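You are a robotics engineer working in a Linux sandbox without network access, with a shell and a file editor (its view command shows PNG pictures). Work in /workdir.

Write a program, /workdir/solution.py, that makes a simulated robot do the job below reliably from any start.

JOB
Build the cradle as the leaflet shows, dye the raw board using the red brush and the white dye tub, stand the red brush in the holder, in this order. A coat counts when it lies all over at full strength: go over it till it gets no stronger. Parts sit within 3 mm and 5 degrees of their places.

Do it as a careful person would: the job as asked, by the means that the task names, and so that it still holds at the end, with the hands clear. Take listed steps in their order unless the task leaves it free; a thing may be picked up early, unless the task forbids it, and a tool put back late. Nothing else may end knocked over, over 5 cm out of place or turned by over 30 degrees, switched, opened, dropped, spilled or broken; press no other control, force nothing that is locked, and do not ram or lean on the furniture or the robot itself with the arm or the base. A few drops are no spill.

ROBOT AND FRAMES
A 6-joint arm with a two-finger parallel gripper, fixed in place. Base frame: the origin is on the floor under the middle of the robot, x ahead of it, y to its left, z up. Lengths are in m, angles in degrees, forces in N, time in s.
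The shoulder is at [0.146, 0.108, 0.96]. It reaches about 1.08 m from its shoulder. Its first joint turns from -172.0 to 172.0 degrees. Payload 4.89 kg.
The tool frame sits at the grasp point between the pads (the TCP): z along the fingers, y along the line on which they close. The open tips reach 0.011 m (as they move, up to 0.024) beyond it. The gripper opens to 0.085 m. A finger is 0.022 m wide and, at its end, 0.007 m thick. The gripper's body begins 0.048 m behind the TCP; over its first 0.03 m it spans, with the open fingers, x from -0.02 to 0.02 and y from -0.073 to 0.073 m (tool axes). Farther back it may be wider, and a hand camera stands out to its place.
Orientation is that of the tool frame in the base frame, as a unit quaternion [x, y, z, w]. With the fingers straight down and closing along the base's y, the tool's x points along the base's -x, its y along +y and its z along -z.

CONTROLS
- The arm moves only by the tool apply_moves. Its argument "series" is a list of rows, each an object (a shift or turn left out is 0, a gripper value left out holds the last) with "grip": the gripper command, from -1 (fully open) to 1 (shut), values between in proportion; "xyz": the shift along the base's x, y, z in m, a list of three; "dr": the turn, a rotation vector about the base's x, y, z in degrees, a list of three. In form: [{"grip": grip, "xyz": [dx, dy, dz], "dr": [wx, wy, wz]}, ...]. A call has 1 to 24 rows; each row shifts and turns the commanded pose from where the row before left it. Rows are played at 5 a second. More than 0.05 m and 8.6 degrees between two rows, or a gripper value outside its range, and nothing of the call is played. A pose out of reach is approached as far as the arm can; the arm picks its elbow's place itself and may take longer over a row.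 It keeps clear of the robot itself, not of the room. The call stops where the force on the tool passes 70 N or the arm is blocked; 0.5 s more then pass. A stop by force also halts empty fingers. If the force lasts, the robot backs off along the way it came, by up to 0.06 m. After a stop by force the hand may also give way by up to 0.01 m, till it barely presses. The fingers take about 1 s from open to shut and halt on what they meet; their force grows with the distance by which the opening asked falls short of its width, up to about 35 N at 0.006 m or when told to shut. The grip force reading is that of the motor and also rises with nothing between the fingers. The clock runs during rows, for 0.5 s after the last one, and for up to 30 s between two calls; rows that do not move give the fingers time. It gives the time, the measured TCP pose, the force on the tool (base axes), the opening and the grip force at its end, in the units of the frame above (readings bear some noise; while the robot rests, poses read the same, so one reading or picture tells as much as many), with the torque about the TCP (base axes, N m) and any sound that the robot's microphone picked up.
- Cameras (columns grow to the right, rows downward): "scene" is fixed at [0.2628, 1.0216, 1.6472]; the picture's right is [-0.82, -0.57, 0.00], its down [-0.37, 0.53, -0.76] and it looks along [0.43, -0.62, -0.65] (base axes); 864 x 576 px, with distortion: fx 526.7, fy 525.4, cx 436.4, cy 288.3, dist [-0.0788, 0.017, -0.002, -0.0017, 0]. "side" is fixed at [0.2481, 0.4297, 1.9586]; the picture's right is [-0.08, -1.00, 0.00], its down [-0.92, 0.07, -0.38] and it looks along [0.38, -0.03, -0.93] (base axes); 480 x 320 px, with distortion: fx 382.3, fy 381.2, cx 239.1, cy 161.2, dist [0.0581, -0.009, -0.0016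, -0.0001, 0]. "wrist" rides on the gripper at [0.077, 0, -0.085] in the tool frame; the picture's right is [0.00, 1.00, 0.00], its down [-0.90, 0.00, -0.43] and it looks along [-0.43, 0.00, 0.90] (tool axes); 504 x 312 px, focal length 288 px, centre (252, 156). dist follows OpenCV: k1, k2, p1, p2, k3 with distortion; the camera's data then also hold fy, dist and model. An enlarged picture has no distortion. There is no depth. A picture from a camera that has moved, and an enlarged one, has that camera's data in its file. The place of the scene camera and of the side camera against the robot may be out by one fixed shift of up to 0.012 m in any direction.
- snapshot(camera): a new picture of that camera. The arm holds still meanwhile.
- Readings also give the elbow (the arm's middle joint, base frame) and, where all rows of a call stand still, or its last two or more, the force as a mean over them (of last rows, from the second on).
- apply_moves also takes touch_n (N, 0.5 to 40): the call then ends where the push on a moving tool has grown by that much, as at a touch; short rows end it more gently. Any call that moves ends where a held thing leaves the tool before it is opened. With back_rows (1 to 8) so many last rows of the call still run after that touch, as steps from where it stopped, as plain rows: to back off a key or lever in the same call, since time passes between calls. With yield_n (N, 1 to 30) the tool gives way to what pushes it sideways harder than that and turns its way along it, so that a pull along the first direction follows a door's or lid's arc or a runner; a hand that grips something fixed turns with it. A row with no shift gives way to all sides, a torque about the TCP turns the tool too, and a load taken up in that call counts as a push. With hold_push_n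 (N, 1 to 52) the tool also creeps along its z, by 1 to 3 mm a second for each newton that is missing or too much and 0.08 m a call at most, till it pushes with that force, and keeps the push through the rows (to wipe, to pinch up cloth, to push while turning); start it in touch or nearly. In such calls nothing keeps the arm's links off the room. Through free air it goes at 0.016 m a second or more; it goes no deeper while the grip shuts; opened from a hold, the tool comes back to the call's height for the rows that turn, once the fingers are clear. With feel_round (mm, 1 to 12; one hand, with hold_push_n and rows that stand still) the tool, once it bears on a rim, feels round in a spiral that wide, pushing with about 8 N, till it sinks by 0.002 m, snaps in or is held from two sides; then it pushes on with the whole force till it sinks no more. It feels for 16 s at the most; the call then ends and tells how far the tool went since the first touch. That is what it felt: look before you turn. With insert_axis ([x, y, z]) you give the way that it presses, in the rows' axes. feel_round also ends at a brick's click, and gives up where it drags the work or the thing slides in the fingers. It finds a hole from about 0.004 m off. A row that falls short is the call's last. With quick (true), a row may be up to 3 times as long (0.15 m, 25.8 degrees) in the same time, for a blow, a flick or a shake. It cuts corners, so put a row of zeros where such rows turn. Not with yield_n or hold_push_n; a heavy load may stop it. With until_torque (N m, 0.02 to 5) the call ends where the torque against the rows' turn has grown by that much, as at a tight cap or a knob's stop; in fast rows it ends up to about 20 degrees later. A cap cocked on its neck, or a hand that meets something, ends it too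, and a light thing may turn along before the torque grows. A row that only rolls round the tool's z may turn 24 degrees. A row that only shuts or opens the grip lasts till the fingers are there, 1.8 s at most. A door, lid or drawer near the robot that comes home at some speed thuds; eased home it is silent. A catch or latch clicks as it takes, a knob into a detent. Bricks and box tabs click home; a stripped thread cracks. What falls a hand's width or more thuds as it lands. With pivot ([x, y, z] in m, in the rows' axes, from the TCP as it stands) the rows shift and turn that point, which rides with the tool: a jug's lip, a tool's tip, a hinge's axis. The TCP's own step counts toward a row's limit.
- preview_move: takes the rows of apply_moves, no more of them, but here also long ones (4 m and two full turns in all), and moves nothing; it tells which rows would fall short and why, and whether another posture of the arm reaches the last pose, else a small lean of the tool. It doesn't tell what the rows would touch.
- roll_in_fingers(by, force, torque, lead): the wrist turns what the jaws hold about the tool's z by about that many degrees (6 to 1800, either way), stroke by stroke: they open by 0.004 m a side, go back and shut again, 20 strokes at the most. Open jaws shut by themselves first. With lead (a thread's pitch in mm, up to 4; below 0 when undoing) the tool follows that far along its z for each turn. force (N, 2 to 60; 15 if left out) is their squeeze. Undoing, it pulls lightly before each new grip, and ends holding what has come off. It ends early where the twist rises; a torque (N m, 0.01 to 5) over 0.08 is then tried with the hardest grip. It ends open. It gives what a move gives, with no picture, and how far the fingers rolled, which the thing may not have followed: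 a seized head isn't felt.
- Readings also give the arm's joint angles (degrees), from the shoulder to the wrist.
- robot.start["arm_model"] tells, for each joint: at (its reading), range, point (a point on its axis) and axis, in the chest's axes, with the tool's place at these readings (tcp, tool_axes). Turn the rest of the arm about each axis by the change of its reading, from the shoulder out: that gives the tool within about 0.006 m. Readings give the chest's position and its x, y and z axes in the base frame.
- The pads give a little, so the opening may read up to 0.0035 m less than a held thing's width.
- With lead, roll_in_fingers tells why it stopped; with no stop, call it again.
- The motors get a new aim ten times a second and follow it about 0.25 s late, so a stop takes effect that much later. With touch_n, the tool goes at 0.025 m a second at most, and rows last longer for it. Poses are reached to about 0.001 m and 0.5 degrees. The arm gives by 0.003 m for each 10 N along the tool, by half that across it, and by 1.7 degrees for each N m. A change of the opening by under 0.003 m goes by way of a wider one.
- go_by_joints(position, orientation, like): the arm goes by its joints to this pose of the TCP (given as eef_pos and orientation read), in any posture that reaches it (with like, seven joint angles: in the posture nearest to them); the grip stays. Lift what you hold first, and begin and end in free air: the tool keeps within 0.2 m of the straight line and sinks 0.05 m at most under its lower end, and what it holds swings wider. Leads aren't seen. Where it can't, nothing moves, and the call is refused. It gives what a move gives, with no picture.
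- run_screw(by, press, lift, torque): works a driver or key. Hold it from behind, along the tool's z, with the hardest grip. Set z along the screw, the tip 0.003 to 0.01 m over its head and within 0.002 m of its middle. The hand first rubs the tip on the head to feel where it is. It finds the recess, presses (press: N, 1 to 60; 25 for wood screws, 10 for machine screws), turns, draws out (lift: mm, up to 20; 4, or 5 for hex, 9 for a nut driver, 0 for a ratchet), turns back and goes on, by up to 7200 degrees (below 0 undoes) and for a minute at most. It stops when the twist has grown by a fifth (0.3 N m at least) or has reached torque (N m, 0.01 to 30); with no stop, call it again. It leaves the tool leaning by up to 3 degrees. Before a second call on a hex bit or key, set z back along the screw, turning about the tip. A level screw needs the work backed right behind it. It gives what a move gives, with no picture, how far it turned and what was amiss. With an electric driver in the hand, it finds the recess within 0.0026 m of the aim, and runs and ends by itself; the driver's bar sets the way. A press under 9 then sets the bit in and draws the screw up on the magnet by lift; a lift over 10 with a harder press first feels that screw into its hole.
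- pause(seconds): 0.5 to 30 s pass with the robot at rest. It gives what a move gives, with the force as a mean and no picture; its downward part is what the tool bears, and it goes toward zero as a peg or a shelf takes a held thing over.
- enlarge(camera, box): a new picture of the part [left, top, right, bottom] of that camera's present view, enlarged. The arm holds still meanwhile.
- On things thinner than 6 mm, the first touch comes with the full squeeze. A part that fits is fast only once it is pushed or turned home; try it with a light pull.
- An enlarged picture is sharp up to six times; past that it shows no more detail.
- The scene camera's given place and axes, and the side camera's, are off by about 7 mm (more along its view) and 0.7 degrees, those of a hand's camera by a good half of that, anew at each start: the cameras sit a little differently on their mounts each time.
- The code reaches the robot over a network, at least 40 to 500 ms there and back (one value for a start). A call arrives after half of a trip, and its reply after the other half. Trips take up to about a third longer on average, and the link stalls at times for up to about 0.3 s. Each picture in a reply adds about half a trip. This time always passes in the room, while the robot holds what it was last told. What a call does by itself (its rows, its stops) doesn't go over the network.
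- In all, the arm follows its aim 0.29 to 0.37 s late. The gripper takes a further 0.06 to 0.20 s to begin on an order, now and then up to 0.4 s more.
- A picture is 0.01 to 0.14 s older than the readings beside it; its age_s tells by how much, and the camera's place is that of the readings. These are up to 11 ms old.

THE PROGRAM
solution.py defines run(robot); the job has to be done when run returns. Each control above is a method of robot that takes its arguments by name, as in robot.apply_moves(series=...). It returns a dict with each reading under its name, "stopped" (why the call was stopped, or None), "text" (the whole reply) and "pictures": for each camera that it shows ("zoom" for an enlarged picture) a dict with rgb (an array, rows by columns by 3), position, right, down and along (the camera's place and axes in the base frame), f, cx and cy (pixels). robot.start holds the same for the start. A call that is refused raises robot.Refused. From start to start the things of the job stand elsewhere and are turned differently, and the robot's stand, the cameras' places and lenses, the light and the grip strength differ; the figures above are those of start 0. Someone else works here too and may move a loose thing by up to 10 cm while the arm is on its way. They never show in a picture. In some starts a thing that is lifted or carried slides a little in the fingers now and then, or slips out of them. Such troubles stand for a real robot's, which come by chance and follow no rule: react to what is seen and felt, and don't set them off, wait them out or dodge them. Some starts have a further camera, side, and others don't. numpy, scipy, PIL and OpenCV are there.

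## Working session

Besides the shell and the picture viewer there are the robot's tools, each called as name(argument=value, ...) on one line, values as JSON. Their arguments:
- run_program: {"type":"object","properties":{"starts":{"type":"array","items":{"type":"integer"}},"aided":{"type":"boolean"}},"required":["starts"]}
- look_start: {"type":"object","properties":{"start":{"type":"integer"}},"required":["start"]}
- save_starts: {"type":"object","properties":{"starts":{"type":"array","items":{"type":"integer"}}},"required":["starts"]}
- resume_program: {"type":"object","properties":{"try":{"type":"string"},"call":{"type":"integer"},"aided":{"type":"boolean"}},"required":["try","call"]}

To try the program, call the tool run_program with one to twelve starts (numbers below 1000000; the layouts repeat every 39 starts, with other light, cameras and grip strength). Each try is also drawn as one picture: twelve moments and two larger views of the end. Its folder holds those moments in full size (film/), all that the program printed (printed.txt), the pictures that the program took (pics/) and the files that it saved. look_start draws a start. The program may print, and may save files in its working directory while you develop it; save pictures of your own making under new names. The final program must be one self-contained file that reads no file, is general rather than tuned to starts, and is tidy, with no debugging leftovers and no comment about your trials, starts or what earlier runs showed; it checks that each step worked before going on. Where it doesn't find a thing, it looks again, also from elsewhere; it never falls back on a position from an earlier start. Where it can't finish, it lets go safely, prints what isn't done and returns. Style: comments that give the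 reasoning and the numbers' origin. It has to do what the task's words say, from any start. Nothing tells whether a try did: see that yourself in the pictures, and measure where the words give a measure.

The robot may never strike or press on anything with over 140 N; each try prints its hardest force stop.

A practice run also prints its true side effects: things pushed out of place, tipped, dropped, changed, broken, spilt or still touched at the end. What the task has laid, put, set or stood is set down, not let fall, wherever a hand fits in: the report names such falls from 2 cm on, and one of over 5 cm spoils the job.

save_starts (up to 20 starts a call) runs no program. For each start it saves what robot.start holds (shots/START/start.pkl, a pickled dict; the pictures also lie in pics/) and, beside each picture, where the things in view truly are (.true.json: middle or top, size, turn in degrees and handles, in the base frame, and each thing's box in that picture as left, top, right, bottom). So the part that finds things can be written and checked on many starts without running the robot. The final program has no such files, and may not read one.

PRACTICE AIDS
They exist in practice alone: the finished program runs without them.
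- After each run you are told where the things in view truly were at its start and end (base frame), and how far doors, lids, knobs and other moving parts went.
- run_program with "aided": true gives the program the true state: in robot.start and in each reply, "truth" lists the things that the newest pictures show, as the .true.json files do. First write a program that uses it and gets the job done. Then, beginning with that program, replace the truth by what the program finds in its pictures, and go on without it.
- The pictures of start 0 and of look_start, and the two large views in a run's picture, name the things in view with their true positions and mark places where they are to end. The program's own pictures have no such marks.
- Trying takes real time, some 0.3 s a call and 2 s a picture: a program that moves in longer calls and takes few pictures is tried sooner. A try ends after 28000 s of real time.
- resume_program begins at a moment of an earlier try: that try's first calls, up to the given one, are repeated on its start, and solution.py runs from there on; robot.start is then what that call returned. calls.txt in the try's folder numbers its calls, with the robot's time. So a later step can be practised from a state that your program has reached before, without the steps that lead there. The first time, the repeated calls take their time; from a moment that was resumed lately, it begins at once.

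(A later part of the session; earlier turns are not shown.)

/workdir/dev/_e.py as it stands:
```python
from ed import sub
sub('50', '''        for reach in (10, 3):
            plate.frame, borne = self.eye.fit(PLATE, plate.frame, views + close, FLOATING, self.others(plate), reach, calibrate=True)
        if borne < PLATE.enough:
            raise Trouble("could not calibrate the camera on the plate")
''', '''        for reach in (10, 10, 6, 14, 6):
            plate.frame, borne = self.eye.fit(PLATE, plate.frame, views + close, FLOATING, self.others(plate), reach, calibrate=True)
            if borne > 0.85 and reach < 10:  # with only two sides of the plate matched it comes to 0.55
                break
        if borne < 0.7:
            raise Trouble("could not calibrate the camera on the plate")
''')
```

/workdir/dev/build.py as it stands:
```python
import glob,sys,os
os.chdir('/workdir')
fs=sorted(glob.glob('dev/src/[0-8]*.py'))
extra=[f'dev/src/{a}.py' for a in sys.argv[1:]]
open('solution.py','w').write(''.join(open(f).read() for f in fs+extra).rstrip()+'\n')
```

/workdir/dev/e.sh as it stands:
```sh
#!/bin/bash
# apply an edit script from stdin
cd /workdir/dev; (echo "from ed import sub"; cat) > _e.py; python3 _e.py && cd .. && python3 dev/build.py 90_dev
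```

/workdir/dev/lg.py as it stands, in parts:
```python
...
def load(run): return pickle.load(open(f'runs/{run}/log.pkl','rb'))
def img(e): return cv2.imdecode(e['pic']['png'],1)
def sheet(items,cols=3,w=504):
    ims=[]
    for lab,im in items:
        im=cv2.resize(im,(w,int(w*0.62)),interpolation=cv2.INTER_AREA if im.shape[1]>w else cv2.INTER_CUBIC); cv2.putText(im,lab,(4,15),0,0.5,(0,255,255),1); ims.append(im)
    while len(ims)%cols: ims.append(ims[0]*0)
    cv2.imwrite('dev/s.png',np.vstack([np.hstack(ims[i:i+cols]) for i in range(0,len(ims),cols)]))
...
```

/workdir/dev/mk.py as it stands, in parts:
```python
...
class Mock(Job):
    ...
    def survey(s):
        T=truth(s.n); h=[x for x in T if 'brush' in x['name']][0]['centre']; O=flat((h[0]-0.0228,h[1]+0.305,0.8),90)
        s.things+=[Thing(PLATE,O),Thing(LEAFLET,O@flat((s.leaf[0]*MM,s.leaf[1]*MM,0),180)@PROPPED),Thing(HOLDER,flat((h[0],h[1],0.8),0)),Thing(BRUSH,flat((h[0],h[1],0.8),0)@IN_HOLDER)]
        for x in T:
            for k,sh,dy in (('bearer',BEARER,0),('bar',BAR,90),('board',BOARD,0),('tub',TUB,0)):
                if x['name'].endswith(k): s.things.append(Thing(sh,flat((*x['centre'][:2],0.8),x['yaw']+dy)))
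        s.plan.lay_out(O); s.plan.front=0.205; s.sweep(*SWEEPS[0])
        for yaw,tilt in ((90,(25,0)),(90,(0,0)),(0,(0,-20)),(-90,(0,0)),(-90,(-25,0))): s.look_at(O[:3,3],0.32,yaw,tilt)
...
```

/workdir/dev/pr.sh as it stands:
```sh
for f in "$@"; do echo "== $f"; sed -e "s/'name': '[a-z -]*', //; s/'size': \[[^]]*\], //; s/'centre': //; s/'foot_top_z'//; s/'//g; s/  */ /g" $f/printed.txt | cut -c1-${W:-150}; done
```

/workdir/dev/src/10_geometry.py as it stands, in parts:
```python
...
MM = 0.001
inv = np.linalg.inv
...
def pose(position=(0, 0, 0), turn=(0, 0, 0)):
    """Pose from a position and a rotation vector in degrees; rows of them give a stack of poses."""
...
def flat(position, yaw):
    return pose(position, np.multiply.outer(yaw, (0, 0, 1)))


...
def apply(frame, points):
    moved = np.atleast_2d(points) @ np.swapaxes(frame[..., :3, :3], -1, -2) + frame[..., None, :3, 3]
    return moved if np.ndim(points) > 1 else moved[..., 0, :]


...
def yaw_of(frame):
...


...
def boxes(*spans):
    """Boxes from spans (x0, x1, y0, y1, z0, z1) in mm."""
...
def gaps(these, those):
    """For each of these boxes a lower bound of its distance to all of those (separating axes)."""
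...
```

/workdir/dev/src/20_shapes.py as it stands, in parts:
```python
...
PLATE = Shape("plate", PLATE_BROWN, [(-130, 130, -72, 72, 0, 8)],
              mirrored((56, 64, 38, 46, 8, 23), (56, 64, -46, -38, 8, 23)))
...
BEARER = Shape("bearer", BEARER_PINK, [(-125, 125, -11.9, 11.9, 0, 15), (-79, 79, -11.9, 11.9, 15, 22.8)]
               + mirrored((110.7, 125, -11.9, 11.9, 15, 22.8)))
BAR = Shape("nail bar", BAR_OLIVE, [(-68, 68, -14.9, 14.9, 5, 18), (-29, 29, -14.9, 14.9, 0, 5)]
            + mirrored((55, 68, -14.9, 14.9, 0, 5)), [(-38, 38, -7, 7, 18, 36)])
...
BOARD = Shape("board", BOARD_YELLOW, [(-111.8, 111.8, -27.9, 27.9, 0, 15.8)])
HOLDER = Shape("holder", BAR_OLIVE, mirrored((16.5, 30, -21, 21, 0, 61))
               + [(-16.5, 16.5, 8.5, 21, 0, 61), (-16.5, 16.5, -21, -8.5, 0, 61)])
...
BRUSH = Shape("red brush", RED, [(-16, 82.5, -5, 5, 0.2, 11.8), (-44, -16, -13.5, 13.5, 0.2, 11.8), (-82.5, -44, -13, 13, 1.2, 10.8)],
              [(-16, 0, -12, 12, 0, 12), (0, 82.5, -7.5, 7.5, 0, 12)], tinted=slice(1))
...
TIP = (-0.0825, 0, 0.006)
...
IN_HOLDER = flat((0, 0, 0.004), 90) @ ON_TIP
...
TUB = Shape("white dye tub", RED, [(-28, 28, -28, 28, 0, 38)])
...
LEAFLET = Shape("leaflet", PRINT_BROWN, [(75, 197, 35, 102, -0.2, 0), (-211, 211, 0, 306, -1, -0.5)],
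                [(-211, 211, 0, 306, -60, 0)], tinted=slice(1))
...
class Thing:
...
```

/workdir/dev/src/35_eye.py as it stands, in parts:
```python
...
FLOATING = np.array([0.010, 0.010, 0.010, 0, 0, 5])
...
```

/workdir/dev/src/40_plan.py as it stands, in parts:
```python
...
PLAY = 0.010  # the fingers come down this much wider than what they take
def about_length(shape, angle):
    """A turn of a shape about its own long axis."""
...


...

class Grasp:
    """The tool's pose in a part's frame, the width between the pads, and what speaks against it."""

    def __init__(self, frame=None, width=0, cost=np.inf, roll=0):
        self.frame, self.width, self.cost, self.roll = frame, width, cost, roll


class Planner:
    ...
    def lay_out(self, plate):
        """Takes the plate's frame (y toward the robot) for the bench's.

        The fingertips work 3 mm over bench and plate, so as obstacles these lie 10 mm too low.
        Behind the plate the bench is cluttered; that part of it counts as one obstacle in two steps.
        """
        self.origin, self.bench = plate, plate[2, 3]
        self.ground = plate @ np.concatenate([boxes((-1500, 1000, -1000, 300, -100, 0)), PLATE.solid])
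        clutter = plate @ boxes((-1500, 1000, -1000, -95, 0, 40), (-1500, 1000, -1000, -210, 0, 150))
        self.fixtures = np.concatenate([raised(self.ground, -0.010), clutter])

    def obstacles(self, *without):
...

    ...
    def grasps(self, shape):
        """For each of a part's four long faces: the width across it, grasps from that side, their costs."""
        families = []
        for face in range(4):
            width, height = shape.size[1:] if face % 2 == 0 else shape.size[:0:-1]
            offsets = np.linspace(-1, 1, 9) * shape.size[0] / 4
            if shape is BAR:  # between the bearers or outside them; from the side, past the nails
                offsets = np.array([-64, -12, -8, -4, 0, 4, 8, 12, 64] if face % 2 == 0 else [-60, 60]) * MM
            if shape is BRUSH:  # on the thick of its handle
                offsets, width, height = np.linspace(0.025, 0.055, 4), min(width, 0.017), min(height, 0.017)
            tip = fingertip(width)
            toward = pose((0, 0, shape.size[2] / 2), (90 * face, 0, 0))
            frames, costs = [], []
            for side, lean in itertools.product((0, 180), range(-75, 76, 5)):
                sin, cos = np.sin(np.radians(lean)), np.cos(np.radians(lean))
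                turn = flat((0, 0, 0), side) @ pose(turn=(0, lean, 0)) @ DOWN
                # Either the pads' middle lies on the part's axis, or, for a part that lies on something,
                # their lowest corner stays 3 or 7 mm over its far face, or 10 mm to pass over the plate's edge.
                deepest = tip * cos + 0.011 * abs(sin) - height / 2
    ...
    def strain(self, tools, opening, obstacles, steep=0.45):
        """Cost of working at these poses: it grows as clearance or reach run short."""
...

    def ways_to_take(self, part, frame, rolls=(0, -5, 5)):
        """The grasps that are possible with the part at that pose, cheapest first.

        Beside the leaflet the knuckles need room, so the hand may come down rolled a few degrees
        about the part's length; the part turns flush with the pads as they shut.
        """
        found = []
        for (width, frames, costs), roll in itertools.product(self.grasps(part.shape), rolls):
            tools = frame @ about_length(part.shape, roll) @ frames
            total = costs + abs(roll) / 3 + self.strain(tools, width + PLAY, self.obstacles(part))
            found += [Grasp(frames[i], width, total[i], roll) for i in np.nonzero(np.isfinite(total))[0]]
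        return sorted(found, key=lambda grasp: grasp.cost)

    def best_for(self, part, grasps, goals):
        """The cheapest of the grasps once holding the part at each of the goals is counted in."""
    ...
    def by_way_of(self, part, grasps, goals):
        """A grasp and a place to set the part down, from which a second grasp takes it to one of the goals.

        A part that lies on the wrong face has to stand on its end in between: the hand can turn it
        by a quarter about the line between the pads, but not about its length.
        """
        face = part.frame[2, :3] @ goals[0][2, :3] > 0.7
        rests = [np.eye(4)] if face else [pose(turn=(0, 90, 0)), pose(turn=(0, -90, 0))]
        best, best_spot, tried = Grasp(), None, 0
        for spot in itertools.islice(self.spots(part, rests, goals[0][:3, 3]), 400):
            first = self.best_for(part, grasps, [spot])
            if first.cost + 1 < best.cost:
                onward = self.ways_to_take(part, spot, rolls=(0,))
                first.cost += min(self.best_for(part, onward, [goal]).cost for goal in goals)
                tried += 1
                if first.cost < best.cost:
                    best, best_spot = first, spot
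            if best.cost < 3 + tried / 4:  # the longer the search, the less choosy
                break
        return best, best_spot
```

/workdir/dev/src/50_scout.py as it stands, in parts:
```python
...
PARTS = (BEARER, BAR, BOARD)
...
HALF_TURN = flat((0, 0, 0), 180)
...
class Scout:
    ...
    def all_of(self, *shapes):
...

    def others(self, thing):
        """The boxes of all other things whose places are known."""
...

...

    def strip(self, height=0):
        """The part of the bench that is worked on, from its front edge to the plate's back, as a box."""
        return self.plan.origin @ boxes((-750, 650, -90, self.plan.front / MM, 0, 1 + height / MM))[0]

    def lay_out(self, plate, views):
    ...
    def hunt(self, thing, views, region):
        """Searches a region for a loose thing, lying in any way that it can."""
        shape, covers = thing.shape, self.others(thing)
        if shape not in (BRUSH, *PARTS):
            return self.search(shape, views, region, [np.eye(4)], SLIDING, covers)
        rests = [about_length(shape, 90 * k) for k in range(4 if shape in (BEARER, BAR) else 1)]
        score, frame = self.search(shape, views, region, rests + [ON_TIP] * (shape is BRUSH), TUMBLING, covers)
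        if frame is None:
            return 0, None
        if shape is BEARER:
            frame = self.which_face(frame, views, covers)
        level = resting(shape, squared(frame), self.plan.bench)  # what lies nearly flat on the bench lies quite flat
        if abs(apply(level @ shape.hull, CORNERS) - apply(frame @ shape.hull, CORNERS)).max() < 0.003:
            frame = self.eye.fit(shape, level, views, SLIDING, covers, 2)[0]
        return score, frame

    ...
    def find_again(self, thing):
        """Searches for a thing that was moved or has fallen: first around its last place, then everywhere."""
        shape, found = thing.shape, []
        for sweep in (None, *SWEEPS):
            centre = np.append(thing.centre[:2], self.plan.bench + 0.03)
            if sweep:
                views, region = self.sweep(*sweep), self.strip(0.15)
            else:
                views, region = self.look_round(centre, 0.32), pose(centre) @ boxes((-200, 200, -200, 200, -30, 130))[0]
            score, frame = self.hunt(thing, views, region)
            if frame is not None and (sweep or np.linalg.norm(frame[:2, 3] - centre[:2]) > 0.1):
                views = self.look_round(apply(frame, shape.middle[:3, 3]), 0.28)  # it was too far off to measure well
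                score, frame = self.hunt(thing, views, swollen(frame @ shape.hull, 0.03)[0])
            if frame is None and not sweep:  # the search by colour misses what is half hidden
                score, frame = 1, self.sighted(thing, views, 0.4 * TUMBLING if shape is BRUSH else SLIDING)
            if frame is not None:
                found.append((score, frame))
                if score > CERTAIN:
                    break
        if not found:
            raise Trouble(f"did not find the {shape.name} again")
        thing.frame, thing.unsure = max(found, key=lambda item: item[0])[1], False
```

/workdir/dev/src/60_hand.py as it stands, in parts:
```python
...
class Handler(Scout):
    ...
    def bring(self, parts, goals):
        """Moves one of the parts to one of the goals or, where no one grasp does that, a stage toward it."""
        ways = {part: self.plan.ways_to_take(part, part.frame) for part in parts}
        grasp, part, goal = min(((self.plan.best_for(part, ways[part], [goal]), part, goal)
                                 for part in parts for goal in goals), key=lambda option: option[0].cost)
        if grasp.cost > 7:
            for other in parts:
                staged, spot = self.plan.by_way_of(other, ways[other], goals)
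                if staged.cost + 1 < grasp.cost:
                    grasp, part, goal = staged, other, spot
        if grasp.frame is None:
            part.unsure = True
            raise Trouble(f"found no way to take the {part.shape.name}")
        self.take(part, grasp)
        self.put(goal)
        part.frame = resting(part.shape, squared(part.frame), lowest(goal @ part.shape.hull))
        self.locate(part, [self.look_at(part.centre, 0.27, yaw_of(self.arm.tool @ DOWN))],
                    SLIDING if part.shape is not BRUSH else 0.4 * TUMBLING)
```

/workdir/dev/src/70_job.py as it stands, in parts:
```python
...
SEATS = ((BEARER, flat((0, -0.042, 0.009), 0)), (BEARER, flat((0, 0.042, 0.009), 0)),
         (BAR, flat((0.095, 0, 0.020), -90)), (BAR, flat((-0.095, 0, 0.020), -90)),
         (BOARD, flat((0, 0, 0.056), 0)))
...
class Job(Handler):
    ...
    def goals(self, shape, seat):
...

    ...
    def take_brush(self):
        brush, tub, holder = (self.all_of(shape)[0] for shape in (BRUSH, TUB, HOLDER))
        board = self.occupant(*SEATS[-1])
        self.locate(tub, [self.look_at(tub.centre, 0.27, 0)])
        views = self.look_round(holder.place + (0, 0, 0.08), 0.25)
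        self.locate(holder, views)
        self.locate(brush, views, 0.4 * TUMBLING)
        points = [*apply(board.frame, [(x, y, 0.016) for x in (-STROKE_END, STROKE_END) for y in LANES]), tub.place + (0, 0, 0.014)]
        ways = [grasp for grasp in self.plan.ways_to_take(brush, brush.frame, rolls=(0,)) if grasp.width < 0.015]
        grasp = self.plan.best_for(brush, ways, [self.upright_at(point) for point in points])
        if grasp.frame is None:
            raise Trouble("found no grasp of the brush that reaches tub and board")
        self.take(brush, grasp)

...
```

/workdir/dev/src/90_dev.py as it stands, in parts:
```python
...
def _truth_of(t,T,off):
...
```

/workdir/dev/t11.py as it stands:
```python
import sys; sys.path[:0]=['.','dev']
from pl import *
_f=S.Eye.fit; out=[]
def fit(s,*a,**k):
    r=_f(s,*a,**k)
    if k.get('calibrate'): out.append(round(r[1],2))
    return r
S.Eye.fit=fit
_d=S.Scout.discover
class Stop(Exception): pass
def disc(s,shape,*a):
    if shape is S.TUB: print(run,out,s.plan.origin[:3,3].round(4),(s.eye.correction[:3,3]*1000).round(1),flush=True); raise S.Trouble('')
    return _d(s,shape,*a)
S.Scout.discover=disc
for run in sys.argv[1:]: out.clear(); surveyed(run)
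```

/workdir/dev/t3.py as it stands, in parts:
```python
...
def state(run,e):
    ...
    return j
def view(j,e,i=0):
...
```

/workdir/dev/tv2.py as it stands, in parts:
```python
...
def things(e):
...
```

```bash
cd /workdir; W=140 dev/pr.sh runs/024_start22 | sed -n '/^take nail bar/,/^take board/p' | head -60; W=140 dev/pr.sh runs/024_start12 | grep -A14 "^take bearer t=137"
```

```text
take nail bar t=177.8 cost 4.1 roll 0 w 0.030 at [-23. 0. 26.] z [ 0.08 -0.76 -0.64]
 sight #18/1 q0.93 nail bar err [-0.3 -0.1 0. ] yaw 0.3
 sight #19/1 q0.93 nail bar err [-0.4 -0.3 0. ] yaw 0.3
 hold #20 q0.95 moved [ 0.5 -0.1 -1. ] [-0. -0.3 0.1] nail bar err [-0.3 -0.9 -0.6] yaw -0.3 tilt 1/1
 hold #21 q0.94 moved [-1.5 0.1 -3.5] [-0. 2. 0.] nail bar err [-0.4 0. -1.8] yaw -0.4 tilt 2/4
Setback: the nail bar has slid too far in the fingers
 pressed left 0.1 off [-0.6 -0.3] F [-0.74 -0.1 3.68]
find_again nail bar [0.734 0.379 0.8 ] # 22
 found q0.94 [0.734 0.379 0.8 ] nail bar err [ 0. -0.6 0. ] yaw -0.1
take nail bar t=261.2 cost 4.2 roll 0 w 0.030 at [-23. 0. 26.] z [ 0. 0.77 -0.64]
 sight #25/1 q0.95 nail bar err [ 0.1 -0.3 0. ] yaw -0.2
 sight #26/1 q0.94 nail bar err [ 0.1 -0.1 0. ] yaw -0.4
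 hold #27 q0.98 moved [-0.8 0.3 0.7] [-0. 0.5 0.1] nail bar err [-0. -0.9 0.7] yaw -0.2
 hold #28 q0.65 moved [-5.6 -0.9 -9.5] [-0. -0. 0.] nail bar err [-7.4 -0.8 -1.2] yaw 0.2 tilt 0/8
 pressed left 2.0 off [ 0.2 -0.4] F [-1.12 -0.09 4.71]
 seat True left 2.0 F [-1.12 -0.09 4.71]
 sight #29/1 q0.74 nail bar err [ 1.3 -0.2 -5. ] yaw 0.4
take nail bar t=354.0 cost 7.5 roll 5 w 0.030 at [-23. 0. 26.] z [ 0.77 0.01 -0.64]
 sight #30/1 q0.78 nail bar err [-0. 1. -5.] yaw 0.1
 sight #31/1 q0.43 nail bar NONE nail bar err [-0. 1. -5.] yaw 0.1
Setback: the nail bar is not where it was
find_again nail bar [0.862 0.286 0.82 ] # 32
 found q0.39 [0.862 0.285 0.825] nail bar err [-0.1 -0.3 -0.1] yaw 0.4
take nail bar t=419.0 cost 7.3 roll 5 w 0.030 at [-23. 0. 26.] z [ 0.77 0. -0.64]
 sight #35/1 q0.87 nail bar err [-0.1 0.1 -0.1] yaw 0.3
 sight #36/1 q0.90 nail bar err [-0.1 -0.3 -0.1] yaw 0.3
 hold #37 q0.86 moved [ 0.6 -0.4 -0.3] [-0.1 -0.2 -0.3] nail bar err [ 0.4 -0.7 -0.7] yaw 0.2 tilt 5/1
 hold #38 q0.87 moved [0. 0.1 0.1] [-0.1 0.2 -0.2] nail bar err [ 0.4 -0.8 0. ] yaw 0.6 tilt 0/3
Setback: the nail bar has slid too far in the fingers
 pressed left 0.3 off [ 1.2 -0.8] F [-0.03 -0.73 4.47]
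find_again nail bar [0.736 0.379 0.8 ] # 39
 found q0.93 [0.735 0.379 0.8 ] nail bar err [-0.7 -0.4 0. ] yaw 0.3
take nail bar t=532.0 cost 4.2 roll 0 w 0.030 at [-23. 0. 26.] z [ 0.01 0.77 -0.64]
 sight #42/1 q0.98 nail bar err [-0.6 -0.2 0. ] yaw 0.2
 sight #43/1 q0.95 nail bar err [-0.8 -0.6 0. ] yaw 0.1
 hold #44 q0.96 moved [-0.4 0.5 0.9] [0. 0.2 0.1] nail bar err [-0.4 -0.5 0.6] yaw 0.1
 hold #45 q0.92 moved [ 0.2 -0.6 -1. ] [-0. -0. 0.] nail bar err [-0.3 0.1 0.6] yaw 0.2
 pressed left 0.3 off [-0.5 -0.1] F [1.36 0.06 3.23]
 seat True left 0.3 F [1.36 0.06 3.23]
 sight #46/1 q0.83 nail bar err [-0.3 0.2 0. ] yaw -0.2
take nail bar t=627.8 cost 0.9 roll 0 w 0.030 at [-0. 0. 26.] z [-0. 0. -1.]
 sight #47/1 q0.95 nail bar err [-0.1 -0.5 0. ] yaw 0.4
 sight #48/1 q0.97 nail bar err [-0.2 0. 0. ] yaw 0.4
 hold #49 q0.95 moved [0.2 0.4 0.1] [ 0. -0.5 -0.1] nail bar err [-0.1 0.1 0.9] yaw 0.5
 hold #50 q0.94 moved [-0.4 -1.2 -0.4] [ 0. -0.1 -0.1] nail bar err [-0.8 -0.8 0.3] yaw -0.0
 pressed left -0.1 off [ 0. -0.8] F [-1.34 -0.3 5.29]
 seat True left -0.1 F [-1.34 -0.3 5.29]
 sight #51/1 q0.78 nail bar err [ 0. -0.6 0. ] yaw 0.1
take board t=687.8 cost 0.5 roll 0 w 0.056 at [-0. 0. 22.] z [-0. 0. -1.]
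take bearer t=137.6 cost 1.0 roll 0 w 0.024 at [16. 0. 27.] z [-0. 0. -1.]
 sight #13/1 q0.83 bearer err [ 0.9 -0. 1. ] yaw -0.4
 sight #14/1 q0.51 bearer err [ 4.5 -56.9 1. ] yaw -0.1
Setback: the bearer lies otherwise than was planned for
take bearer t=157.8 cost 0.7 roll 0 w 0.024 at [ 5. 0. 29.] z [-0.02 0.34 -0.94]
 sight #15/1 q0.82 bearer err [ 0.1 -0.5 1. ] yaw -0.1
 sight #16/1 q0.83 bearer err [ 0.8 -2.7 1. ] yaw -0.2
Setback: the bearer lies otherwise than was planned for
take bearer t=176.6 cost 0.7 roll 0 w 0.024 at [ 5. 0. 29.] z [-0.02 0.34 -0.94]
 sight #17/1 q0.89 bearer err [ 0.4 -0.6 1. ] yaw -0.1
 sight #18/1 q0.81 bearer err [ 0.2 -1.9 1. ] yaw -0.1
 hold #19 q0.87 moved [ 1.6 0.8 -0. ] [-0. 0.2 0. ] bearer err [ 0.8 -1.6 0.3] yaw 0.3
 hold #20 q0.85 moved [ 0.5 0. -0.1] [ 0. -0.1 0. ] bearer err [ 1.1 -2.1 0.9] yaw 0.2 tilt 0/1
 pressed left -0.4 off [ 0.2 -1.9] F [-4.1 1.97 6.5 ]
 seat True left -0.4 F [-4.1 1.97 6.5 ]
```

```bash
cd /workdir; dev/e.sh <<'EOF'
sub('50', '''        before = self.plan.bench
        for reach in (10, 10, 6, 14, 6):
            plate.frame, borne = self.eye.fit(PLATE, plate.frame, views + close, FLOATING, self.others(plate), reach, calibrate=True)
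            if borne > 0.85 and reach < 10:  # with only two sides of the plate matched it comes to 0.55
                break
        if borne < 0.7:
''', '''        # The bench's height is not yet known well enough to tell what it hides.
        before, covers = self.plan.bench, np.concatenate([thing.hull for thing in self.all_of(LEAFLET, HOLDER)])
        for reach in (10, 10, 3):
            plate.frame, borne = self.eye.fit(PLATE, plate.frame, views + close, FLOATING, covers, reach, calibrate=True)
        if borne < 0.65:  # with only two of the plate's sides matched it comes to 0.55
''')
EOF
export OMP_NUM_THREADS=1; python3 -W ignore dev/t11.py 024_start21 023_start17 022_start9 023_start19 022_start10 | grep -v TROU; for r in 24 4 7 23; do grep -m1 "find_again red" runs/024_start$r/printed.txt; done; cat dev/lg.py
```

```text
024_start21 [0.94, 0.94, 0.94] [0.7562 0.2896 0.7998] [-0.8 -1.   9.8]
023_start17 [0.91, 0.91, 0.91] [0.8043 0.2902 0.8006] [  3.    5.7 -12.3]
022_start9 [0.93, 0.93, 0.93] [0.8061 0.2407 0.7994] [ 0.3 -0.6  7. ]
023_start19 [0.88, 0.88, 0.88] [0.9043 0.2393 0.7995] [-5.1 -1.6  2.1]
022_start10 [0.87, 0.87, 0.87] [0.8539 0.1409 0.7996] [-1.5 -2.4 -1.1]
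find_again red brush [ 0.817 -0.126  0.956] # 49
find_again red brush [ 0.899 -0.171  0.963] # 46
find_again red brush [0.874 0.004 0.974] # 45
find_again red brush [0.877 0.1   0.968] # 44
import pickle,cv2,numpy as np,sys
def load(run): return pickle.load(open(f'runs/{run}/log.pkl','rb'))
def img(e): return cv2.imdecode(e['pic']['png'],1)
def sheet(items,cols=3,w=504):
    ims=[]
    for lab,im in items:
        im=cv2.resize(im,(w,int(w*0.62)),interpolation=cv2.INTER_AREA if im.shape[1]>w else cv2.INTER_CUBIC); cv2.putText(im,lab,(4,15),0,0.5,(0,255,255),1); ims.append(im)
    while len(ims)%cols: ims.append(ims[0]*0)
    cv2.imwrite('dev/s.png',np.vstack([np.hstack(ims[i:i+cols]) for i in range(0,len(ims),cols)]))
if __name__=='__main__':
    L=load(sys.argv[1])
    if len(sys.argv)==2: print(' '.join(f"{i}:{e['tag']}({e['reading']['gripper_width']*1000:.0f})" for i,e in enumerate(L)))
    else:
        idx=[int(a) for a in sys.argv[4:]]; sheet([(f"{i} {L[i]['tag']}",img(L[i])) for i in idx],int(sys.argv[2]),int(sys.argv[3]))
```

```bash
cd /workdir; python3 - <<'EOF'
import sys; sys.path[:0]=['dev']
import lg
items=[]
for r,i in ((24,49),(4,46),(7,45),(23,44)):
    L=lg.load(f'024_start{r}'); items+=[(f'{r} #{k}',lg.img(L[k])) for k in (i,i+1,i+2)]
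lg.sheet(items,3,504)
EOF
```

```text
(no output)
```

View /workdir/dev/s.png

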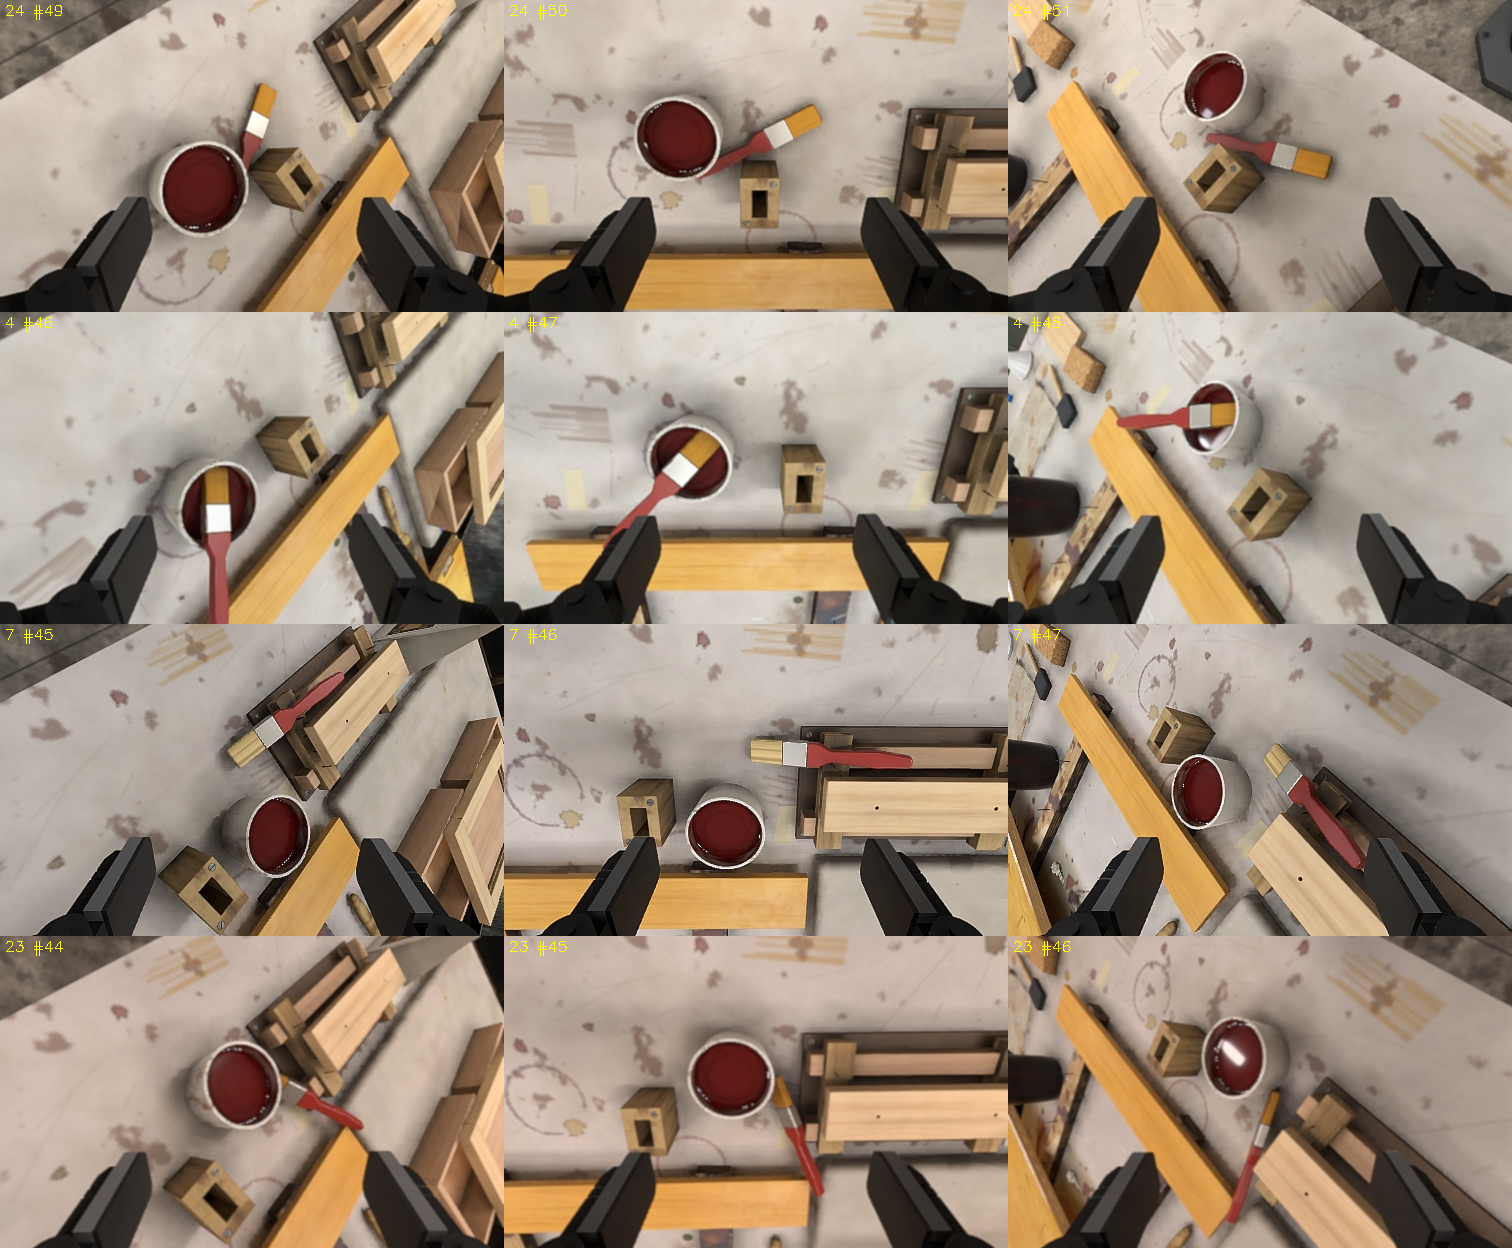

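```bash
cd /workdir; python3 - <<'EOF'
import json,glob,collections,numpy as np
D=collections.defaultdict(list)
for n in range(25):
    T=[x for f in glob.glob(f'shots/{n}/pics/*.true.json') for x in json.load(open(f))['things']]
    h=[x for x in T if x['name']=='red brush'][0]['centre']; o=np.array([h[0]-0.0228,h[1]+0.305,0.8])
    for x in T:
        if 'centre' in x: c=(np.array(x['centre'])-o)*1000; D[x['name']].append((c[1],-c[0],c[2],x['yaw'],*(np.array(x['size'])*1000)))
for k,v in D.items(): v=np.array(v); print(k,len(v),v.mean(0).round(),v.std(0).round()[:3])
EOF
python3 - <<'EOF'
import sys; sys.path[:0]=['/workdir/dev']
import os; os.chdir('/workdir')
import lg,glob,numpy as np,collections
D=collections.defaultdict(list)
for r in glob.glob('runs/02[1-4]*'):
    L=lg.load(r[5:])
    for e in L[8:]:
        for x in e['truth'] or []:
            if 'centre' in x and not any(s in x['name'] for s in('bearer','nail bar','raw board','red brush','white dye')):
                c=(np.linalg.inv(e['origin'])@[*x['centre'],1])[:3]*1000; D[x['name']].append((*c,x['yaw'],*(np.array(x['size'])*1000)))
for k,v in D.items(): v=np.array(v); print(k,len(v),v.mean(0).round(),v.std(0).round()[:3])
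EOF
```

```text
notched bearer 150 [302. 124.  12. -66. 250.  24.  24.] [28. 33.  0.]
short nail bar 150 [-289.   94.   18.    8.   30.  136.   36.] [75. 52.  0.]
raw board 75 [ -3. 138.   8. -61. 224.  56.  17.] [30.  9.  0.]
red brush 75 [-305.  -23.   86.  -90.   12.   28.  165.] [0. 0. 0.]
white dye tub 75 [-243.    0.   28.  -11.   88.   86.   56.] [111.  44.   0.]
nail cradle leaflet 1113 [361. -21. 146. -90. 420. 121. 295.] [ 4. 20.  7.]
small pigeonhole drawer 920 [  74. -337.   57.  -49.  160.  200.   53.] [108.   4.   0.]
paper-wrapped board 561 [ 222. -296.   15.  -90.  646.  400.   31.] [1. 1. 0.]
small framed panel 389 [ 135. -374.   92.  -94.  278.  220.   17.] [1. 1. 0.]
dyed maple slat 967 [-385. -155.   28.  -90.  540.   80.   12.] [1. 1. 0.]
stained dye brush 149 [-158. -379.    9.   -2.  269.   60.   18.] [1. 1. 0.]
sanding block 27 [-830. -130.   15.  -82.  110.   62.   30.] [0. 0. 0.]
dye pot 15 [-659. -361.   60.  -90.  111.  108.  120.] [1. 0. 0.]
foam brush 15 [-897. -225.    7.   82.  205.   50.   14.] [0. 0. 0.]
raw test board 10 [-1014.  -131.     7.   -88.   200.    90.    14.] [0. 0. 0.]
```

```bash
cd /workdir; for r in runs/02[1234]*; do awk -v r=${r#runs/} '/^take/{t=$0; n=0} /hold #/{n++} /^DROP/{d=1} /paint F/{p++} /slipped out/{ if(!d){ getline a; getline b; split(t,w," t="); print r, w[1], "holds",n, "|", substr(b,1,90)}; d=0}' $r/printed.txt; done | sed 's/  */ /g; s/err.*yaw [-0-9.]*//'; grep -n -B8 -A3 "slipped" runs/021_start6/printed.txt | cut -c1-140 | tail -14
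```

```text
021_start4 take nail bar holds 0 | found q0.83 [ 0.897 -0.023 0.799] nail bar 
021_start4 take nail bar holds 1 | found q0.54 [ 0.898 -0.005 0.804] nail bar  tilt 5/4
021_start4 take nail bar holds 1 | found q0.88 [0.916 0.03 0.799] nail bar 
021_start5 take nail bar holds 4 | found q0.87 [0.749 0.356 0.8 ] nail bar 
021_start6 take red brush holds 2 | found q0.40 [ 0.764 -0.145 0.86 ] red brush err [-0.1 -1.2 -1.4] tilt 39/40
021_start8 take bearer holds 1 | found q0.88 [0.71 0.482 0.799] bearer 
021_start8 take board holds 1 | found q0.92 [0.67 0.116 0.799] board 
022_start10 take nail bar holds 0 | found q0.94 [ 0.782 -0.279 0.8 ] nail bar 
022_start10 take board holds 1 | found q0.62 [0.821 0.141 0.855] board 
022_start14 take bearer holds 1 | found q0.86 [0.698 0.522 0.8 ] bearer 
022_start6 take bearer holds 1 | found q0.88 [0.638 0.441 0.8 ] bearer 
022_start6 take nail bar holds 0 | found q0.93 [ 0.774 -0.076 0.8 ] nail bar 
023_start19 take bearer holds 1 | found q0.61 [0.751 0.439 0.809] bearer  tilt 5/5
024_start16 take bearer holds 1 | found q0.88 [0.811 0.425 0.8 ] bearer 
024_start16 take nail bar holds 1 | found q0.93 [ 0.75 -0.202 0.8 ] nail bar 
024_start16 take red brush holds 8 | found q0.42 [ 0.865 -0.195 0.798] red brush err [ 2. -0.2 -2.3] tilt 89/90
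024_start16 take red brush holds 6 | found q0.33 [ 0.912 -0.135 0.832] red brush err [ 1.7 -0.7 -1.1] tilt 64/64
024_start21 take bearer holds 1 | found q0.71 [0.613 0.563 0.801] bearer  tilt 2/0
024_start21 take bearer holds 1 | found q0.68 [0.663 0.549 0.801] bearer 
55-   sight #41/3 q0.70 red brush err [ 0.6 -1.4 -1.3]
56-take red brush t=526.9 cost 0.8 roll 0 w 0.012 at [ 57. -16.   6.] z [ 0.51 -0.02 -0.86]
57-   sight #42/1 q0.80 red brush err [ 0.6 -1.3 -1.3]
58-   sight #43/1 q0.82 red brush err [ 1.8 -1.4 -1.3]
59-   hold #44 q0.85 moved [ 1.5 -0.6 -1.9] [-0.  -0.1  0.7] red brush err [ 1.  -1.1 -0.5]
60-   hold #45 q0.90 moved [-0.4  0.   0.2] [0.  0.1 0.1] red brush err [ 0.9 -1.2 -0.1]
61-   sight #45/1 q0.90 board err [ 0.5 -1.8  0.2] yaw -0.2
62-   coat #45 [29, 29, 30, 30, 29, 28, 28, 28, 30, 29, 29, 29, 29, 29, 29, 29]
63:Setback: it slipped out of the fingers
64-find_again red brush [ 0.773 -0.175  0.974] # 46
65-   found q0.40 [ 0.764 -0.145  0.86 ] red brush err [-0.1 -1.2 -1.4] tilt 39/40
66-take red brush t=603.3 cost 0.4 roll 0 w 0.012 at [60. -1.  6.] z [ 0.17  0.64 -0.75]
```

```bash
cd /workdir; dev/e.sh <<'EOF'
sub('40', '''        Behind the plate the bench is cluttered; that part of it counts as one obstacle in two steps.
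''', '''        Behind the plate lie a wrapped board and a slat, and behind those all sorts of taller things.
''')
sub('40', '''        clutter = plate @ boxes((-1500, 1000, -1000, -95, 0, 40), (-1500, 1000, -1000, -210, 0, 150))
''', '''        clutter = plate @ boxes((-103, 1000, -1000, -95, 0, 32), (-1500, -103, -1000, -105, 0, 35), (-1500, 1000, -1000, -230, 0, 150))
''')
sub('40', '''class Grasp:
''', '''def holds(shape):
    """Where a shape can be gripped: from which of its four long faces, how wide and high it is there, where along it."""
    for face in range(4):
        places = [(shape.size[1:], np.linspace(-1, 1, 9) * shape.size[0] / 4)]
        if shape is BAR:  # between the bearers or outside them; from the side, past the nails
            places = [(shape.size[1:], np.array([-60, 60] if face % 2 else [-64, -12, -8, -4, 0, 4, 8, 12, 64]) * MM)]
        if shape is BRUSH:  # on its handle or, to get it out of a corner, on its ferrule
            places = [((0.016, 0.012), np.array([25, 35, 45, 55, 68]) * MM), ((0.027, 0.012), [-0.03])]
        for section, offsets in places:
            yield face, *(section[::-1] if face % 2 else section), offsets


class Grasp:
''')
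sub('40', '''        """For each of a part's four long faces: the width across it, grasps from that side, their costs."""
        families = []
        for face in range(4):
            width, height = shape.size[1:] if face % 2 == 0 else shape.size[:0:-1]
            offsets = np.linspace(-1, 1, 9) * shape.size[0] / 4
            if shape is BAR:  # between the bearers or outside them; from the side, past the nails
                offsets = np.array([-64, -12, -8, -4, 0, 4, 8, 12, 64] if face % 2 == 0 else [-60, 60]) * MM
            if shape is BRUSH:  # on the thick of its handle
                offsets, width, height = np.linspace(0.025, 0.055, 4), min(width, 0.017), min(height, 0.017)
''', '''        """For each of a shape's holds: the width across it, the grasps there, and their costs."""
        families = []
        for face, width, height, offsets in holds(shape):
''')
sub('40', '''    def ways_to_take(self, part, frame, rolls=(0, -5, 5)):
        """The grasps that are possible with the part at that pose, cheapest first.

        Beside the leaflet the knuckles need room, so the hand may come down rolled a few degrees
        about the part's length; the part turns flush with the pads as they shut.
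        """
        found = []
        for (width, frames, costs), roll in itertools.product(self.grasps(part.shape), rolls):
            tools = frame @ about_length(part.shape, roll) @ frames
            total = costs + abs(roll) / 3 + self.strain(tools, width + PLAY, self.obstacles(part))
            found += [Grasp(frames[i], width, total[i], roll) for i in np.nonzero(np.isfinite(total))[0]]
        return sorted(found, key=lambda grasp: grasp.cost)
''', '''    def ways_to_take(self, part, frame, rolled=True):
        """The grasps that are possible with the part at that pose, cheapest first.

        Where the knuckles need room, as beside the leaflet, the hand may come down rolled about the
        part's length; the part turns flush with the pads as they shut, the brush's round handle most easily.
        """
        found, step = [], 15 if part.shape is BRUSH else 5
        for rolls in ((0, -1, 1), (-2, 2, -3, 3)) if rolled else ((0,),):
            for (width, frames, costs), roll in itertools.product(self.grasps(part.shape), rolls):
                tools = frame @ about_length(part.shape, step * roll) @ frames
                total = costs + abs(roll) / 0.6 + self.strain(tools, width + PLAY, self.obstacles(part))
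                found += [Grasp(frames[i], width, total[i], step * roll) for i in np.nonzero(np.isfinite(total))[0]]
            if found:
                break
        return sorted(found, key=lambda grasp: grasp.cost)
''')
sub('40', '''        by a quarter about the line between the pads, but not about its length.
        """
        face = part.frame[2, :3] @ goals[0][2, :3] > 0.7
        rests = [np.eye(4)] if face else [pose(turn=(0, 90, 0)), pose(turn=(0, -90, 0))]
''', '''        by a quarter about the line between the pads, but not about its length. The brush is laid down.
        """
        rests = [np.eye(4)] if part.frame[2, 2] > 0.7 else [pose(turn=(0, 90, 0)), pose(turn=(0, -90, 0))]
        if part.shape is BRUSH:
            rests = [pose(turn=(roll, 0, 0)) for roll in range(0, 360, 90)]
            rests = [rest for rest in rests if any((rest @ grasp.frame)[2, 2] < -0.45 for grasp in grasps)]
''')
sub('40', '''self.ways_to_take(part, spot, rolls=(0,))''', '''self.ways_to_take(part, spot, rolled=False)''')
sub('40', '''            if best.cost < 3 + tried / 4:  # the longer the search, the less choosy
''', '''            if best.cost < grasps[0].cost + 3 + tried / 4:  # the longer the search, the less choosy
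''')
sub('60', '''            for other in parts:
                staged''', '''            for other in filter(ways.get, parts):
                staged''')
sub('70', '''brush.frame, rolls=(0,))''', '''brush.frame, rolled=False)''')
sub('50', '''        rests = [about_length(shape, 90 * k) for k in range(4 if shape in (BEARER, BAR) else 1)]
''', '''        rests = [about_length(shape, 90 * k) for k in range({BOARD: 1, BRUSH: 2}.get(shape, 4))]
''')
sub('50', '''    def strip(self, height=0):
        """The part of the bench that is worked on, from its front edge to the plate's back, as a box."""
        return self.plan.origin @ boxes((-750, 650, -90, self.plan.front / MM, 0, 1 + height / MM))[0]
''', '''    def strip(self, back=90, height=1):
        """The part of the bench that is worked on, from its front edge to so many mm behind the plate's middle."""
        return self.plan.origin @ boxes((-750, 650, -back, self.plan.front / MM, 0, height))[0]
''')
sub('50', '''self.strip(0.15)''', '''self.strip(back=220, height=150)''')
EOF
cat > dev/t12.py <<'EOF'
# what would the planner do with the lost brush of a log (its pose hunted anew)?
import sys; sys.path[:0]=['.','dev']
from t3 import *
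def show(g,F): return 'none' if g.frame is None else f"c{g.cost:.1f} w{g.width*1000:.0f} roll{g.roll} at {(g.frame[:3,3]*1000).round()} z {(F@g.frame)[:3,2].round(2)}"
for run,i in eval(sys.argv[1]):
    L=lg.load(run); j=state(run,L[i]); V=[view(j,L[k],k) for k in(i,i+1,i+2)]; T=[x for k in(i,i+1,i+2) for x in L[k]['truth']]
    cam=V[1].camera; c=cam[:3,3]+cam[:3,2]*(0.83-cam[2,3])/cam[2,2]; b=j.all_of(BRUSH)[0]; t0=time.time()
    sc,f=j.hunt(b,V,pose(c)@boxes((-200,200,-200,200,-30,130))[0])
    print(run,i,round(float(sc),2),None if f is None else _truth_of(Thing(BRUSH,f),T,0)+f' up {f[2,:3].round(2)}',f'{time.time()-t0:.0f}s',flush=True)
    if f is None: continue
    b.frame,b.unsure=f,False; goals=[j.all_of(HOLDER)[0].frame@t@IN_HOLDER for t in(np.eye(4),HALF_TURN)]; t0=time.time()
    W=j.plan.ways_to_take(b,f); g=min((j.plan.best_for(b,W,[G]) for G in goals),key=lambda g:g.cost); print('   ways',len(W),W and show(W[0],f),'| direct',show(g,f),f'{time.time()-t0:.0f}s',flush=True)
    if g.cost>7 and W:
        g,s=j.plan.by_way_of(b,W,goals); print('   staged',show(g,f),None if s is None else ((apply(inv(j.plan.origin),s[:3,3])*1000).round(),s[2,:3].round(1),round(yaw_of(s))),f'{time.time()-t0:.0f}s',flush=True)
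EOF
export OMP_NUM_THREADS=1; (python3 -W ignore dev/t12.py "[('024_start24',49),('024_start4',46)]" > dev/o1.txt 2>&1 & python3 -W ignore dev/t12.py "[('024_start7',45),('024_start23',44)]" > dev/o2.txt 2>&1; wait); cat dev/o1.txt dev/o2.txt
```

```text
Traceback (most recent call last):
  File "/workdir/dev/t12.py", line 9, in <module>
    print(run,i,round(float(sc),2),None if f is None else _truth_of(Thing(BRUSH,f),T,0)+f' up {f[2,:3].round(2)}',f'{time.time()-t0:.0f}s',flush=True)
                                                          ^^^^^^^^^
NameError: name '_truth_of' is not defined
Traceback (most recent call last):
  File "/workdir/dev/t12.py", line 9, in <module>
    print(run,i,round(float(sc),2),None if f is None else _truth_of(Thing(BRUSH,f),T,0)+f' up {f[2,:3].round(2)}',f'{time.time()-t0:.0f}s',flush=True)
                                                          ^^^^^^^^^
NameError: name '_truth_of' is not defined
```

```bash
cd /workdir; sed -i 's/^from t3 import \*/from t3 import *\nfrom solution import _truth_of/' dev/t12.py; export OMP_NUM_THREADS=1; (python3 -W ignore dev/t12.py "[('024_start24',49),('024_start4',46)]" > dev/o1.txt 2>&1 & python3 -W ignore dev/t12.py "[('024_start7',45),('024_start23',44)]" > dev/o2.txt 2>&1; wait); cat dev/o1.txt dev/o2.txt
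```

```text
024_start24 49 1.4 err [-0.7  0.9 -2.2] tilt 89/90 up [0.02 0.   1.  ] 11s
   ways 43 c7.5 w27 roll0 at [-42.   0.  28.] z [ 0.41 -0.77 -0.48] | direct none 3s
   staged c11.1 w27 roll0 at [-39.   0.  32.] z [ 0.31 -0.58 -0.75] (array([-260.,   60.,    0.]), array([0., 0., 1.]), -135) 6s
024_start4 46 1.63 err [ 1.2 -0.1 -1.2] tilt 70/70 up [ 0.34 -0.02  0.94] 12s
   ways 1300 c1.7 w16 roll0 at [42.  0. 10.] z [ 0.59 -0.63 -0.5 ] | direct none 3s
   staged c5.3 w16 roll0 at [44.  0. 28.] z [ 0.27 -0.32 -0.91] (array([-410.,   90.,    0.]), array([0., 0., 1.]), 90) 8s
024_start7 45 1.58 err [ 0.6  1.7 -2.2] tilt 69/69 up [ 0.36 -0.    0.93] 11s
   ways 319 c6.4 w27 roll0 at [-34.   0.  28.] z [-0.01  0.59 -0.81] | direct c9.5 w16 roll-15 at [75.  0. 33.] z [ 0.   -0.15 -0.99] 4s
   staged c8.9 w27 roll0 at [-24.   0.  29.] z [ 0.   -0.06 -1.  ] (array([-200.,   90.,    0.]), array([0., 0., 1.]), 135) 5s
024_start23 44 1.65 err [-0.8 -0.9 -1.6] tilt 79/79 up [0.19 0.84 0.52] 11s
   ways 59 c6.7 w16 roll-15 at [20.  0. 29.] z [ 0.09  0.9  -0.42] | direct none 4s
   staged c9.4 w12 roll15 at [41. 25.  6.] z [ 0.57 -0.32 -0.76] (array([-324.,   64.,   13.]), array([0., 1., 0.]), 135) 7s
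```

```bash
cd /workdir; cat > dev/t13.py <<'EOF'
# coverage: random resting places of a fallen brush / part
import sys; sys.path[:0]=['.','dev']
from mk import *
kind,seed,count=sys.argv[1],int(sys.argv[2]),int(sys.argv[3]); rng=np.random.default_rng(seed); res=[]; bad=[]
def setup(n):
    j=Mock(n); j.sweep=lambda *a:None; j.look_at=lambda *a:None; j.survey(); return j
for k in range(count):
    n=int(rng.integers(25)); j=setup(n); O=j.plan.origin; tub,holder=j.all_of(TUB)[0],j.all_of(HOLDER)[0]
    parts=[p for sh in (BEARER,BAR,BOARD) for p in j.all_of(sh)]
    done=5 if kind=='brush' else int(rng.integers(5))
    if kind!='brush':
        if rng.random()<.5: parts[:2]=parts[1::-1]
        if rng.random()<.5: parts[2:4]=parts[3:1:-1]
    for p,(sh,seat) in zip(parts[:done],SEATS): p.frame=O@seat
    t=j.all_of(BRUSH)[0] if kind=='brush' else parts[done]; home=t.frame; mode=''
    goals=[holder.frame@u@IN_HOLDER for u in(np.eye(4),HALF_TURN)] if kind=='brush' else j.goals(*SEATS[done])
    for _ in range(5000):
        if kind=='brush':
            P=[holder.place,tub.place,O[:3,3]]; a,b=rng.choice(3,2,replace=False); s=rng.random(); p=P[a]*s+P[b]*(1-s); yaw=rng.uniform(0,360)
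            if k%5==0: mode='tub'; f=flat(tub.place,yaw)@pose((-0.034,0,0.035),(0,-20,0))@pose(np.negative(TIP)); break
            f=flat(np.append(p[:2]+rng.normal(size=2)*0.025,0.8),yaw)@pose((0.07,0,0))
        else:
            s=rng.random()**2; f=flat(np.append((home[:2,3]*(1-s)+goals[0][:2,3]*s)+rng.normal(size=2)*0.012,0.8),yaw_of(home)+rng.normal()*8)
        obst=np.concatenate([j.plan.obstacles(t)[2:],j.plan.ground[1:]])
        if gaps(f@t.shape.hull,obst).min()>0 and apply(inv(O),f[:3,3])[1]<0.19: break
    t.frame=f; t0=time.time(); W=j.plan.ways_to_take(t,f); g=min((j.plan.best_for(t,W,[G]) for G in goals),key=lambda g:g.cost); r='direct'
    if g.cost>7 and W:
        g2,s=j.plan.by_way_of(t,W,goals)
        if g2.cost+1<g.cost: g,r=g2,'staged'
    if g.frame is None: r='NOGRASP' if not W else 'NOSPOT'; bad.append((n,done,t.shape.name,f,[(x.shape.name,x.frame) for x in j.things],O,j.things.index(t)))
    res.append(r)
    if r.isupper() or time.time()-t0>15: print(n,t.shape.name,mode,r,(apply(inv(O),f[:3,3])*1000).round(),round(yaw_of(inv(O)@f)),f'c{g.cost:.1f} {time.time()-t0:.0f}s',flush=True)
import collections; print(kind,collections.Counter(res)); pickle.dump(bad,open(f'dev/bad_{kind}{seed}.pkl','wb'))
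EOF
python3 dev/build.py; export OMP_NUM_THREADS=1; (timeout 560 python3 -W ignore dev/t13.py brush 0 80 > dev/o1.txt 2>&1 & timeout 560 python3 -W ignore dev/t13.py part 0 100 > dev/o2.txt 2>&1; wait); cat dev/o1.txt dev/o2.txt
```

```text
brush Counter({'direct': 76, 'staged': 4})
3 nail bar  staged [-364.   29.    0.] -178 c4.2 17s
part Counter({'direct': 92, 'staged': 8})
```

```bash
cd /workdir; python3 dev/build.py 90_dev; grep -n "find_again" runs/023_start18/printed.txt | tail -8 | head -3; cat > dev/t14.py <<'EOF'
import sys; sys.path[:0]=['.','dev']
from t3 import *
def show(g,F): return 'none' if g.frame is None else f"c{g.cost:.1f} w{g.width*1000:.0f} roll{g.roll} at {(g.frame[:3,3]*1000).round()} z {(F@g.frame)[:3,2].round(2)}"
run='023_start18'; L=lg.load(run); j=state(run,L[-1])
for t in j.all_of(*PARTS):
    W=j.plan.ways_to_take(t,t.frame); print(t.shape.name,(apply(inv(j.plan.origin),t.centre)*1000).round(),round(yaw_of(inv(j.plan.origin)@t.frame)),t.frame[2,:3].round(2),len(W),W and show(W[0],t.frame))
EOF
python3 -W ignore dev/t14.py; python3 dev/lg.py 023_start18 3 504 -3 -2 -1
```

```text
50:find_again bearer [0.784 0.091 0.838] # 34
53:find_again bearer [0.782 0.091 0.809] # 37
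56:find_again bearer [0.782 0.091 0.809] # 40
board [-18. 127.   8.] -5 [0. 0. 1.] 111 c12.0 w56 roll-10 at [-62.   0.  33.] z [ 0.04  0.42 -0.91]
bearer [ 1. 79. 17.] -1 [ 0.01 -0.64  0.77] 0 []
bearer [  0. -42.  20.] 180 [0. 0. 1.] 2321 c0.7 w24 roll0 at [ 5.  0. 29.] z [ 0.    0.34 -0.94]
nail bar [-286.  163.    9.] 2 [0. 0. 1.] 3317 c0.5 w30 roll0 at [-0.  0. 26.] z [-0.  0. -1.]
nail bar [-415.  -23.    9.] -137 [0. 0. 1.] 1265 c0.5 w30 roll0 at [-0.  0. 26.] z [ 0. -0. -1.]
```

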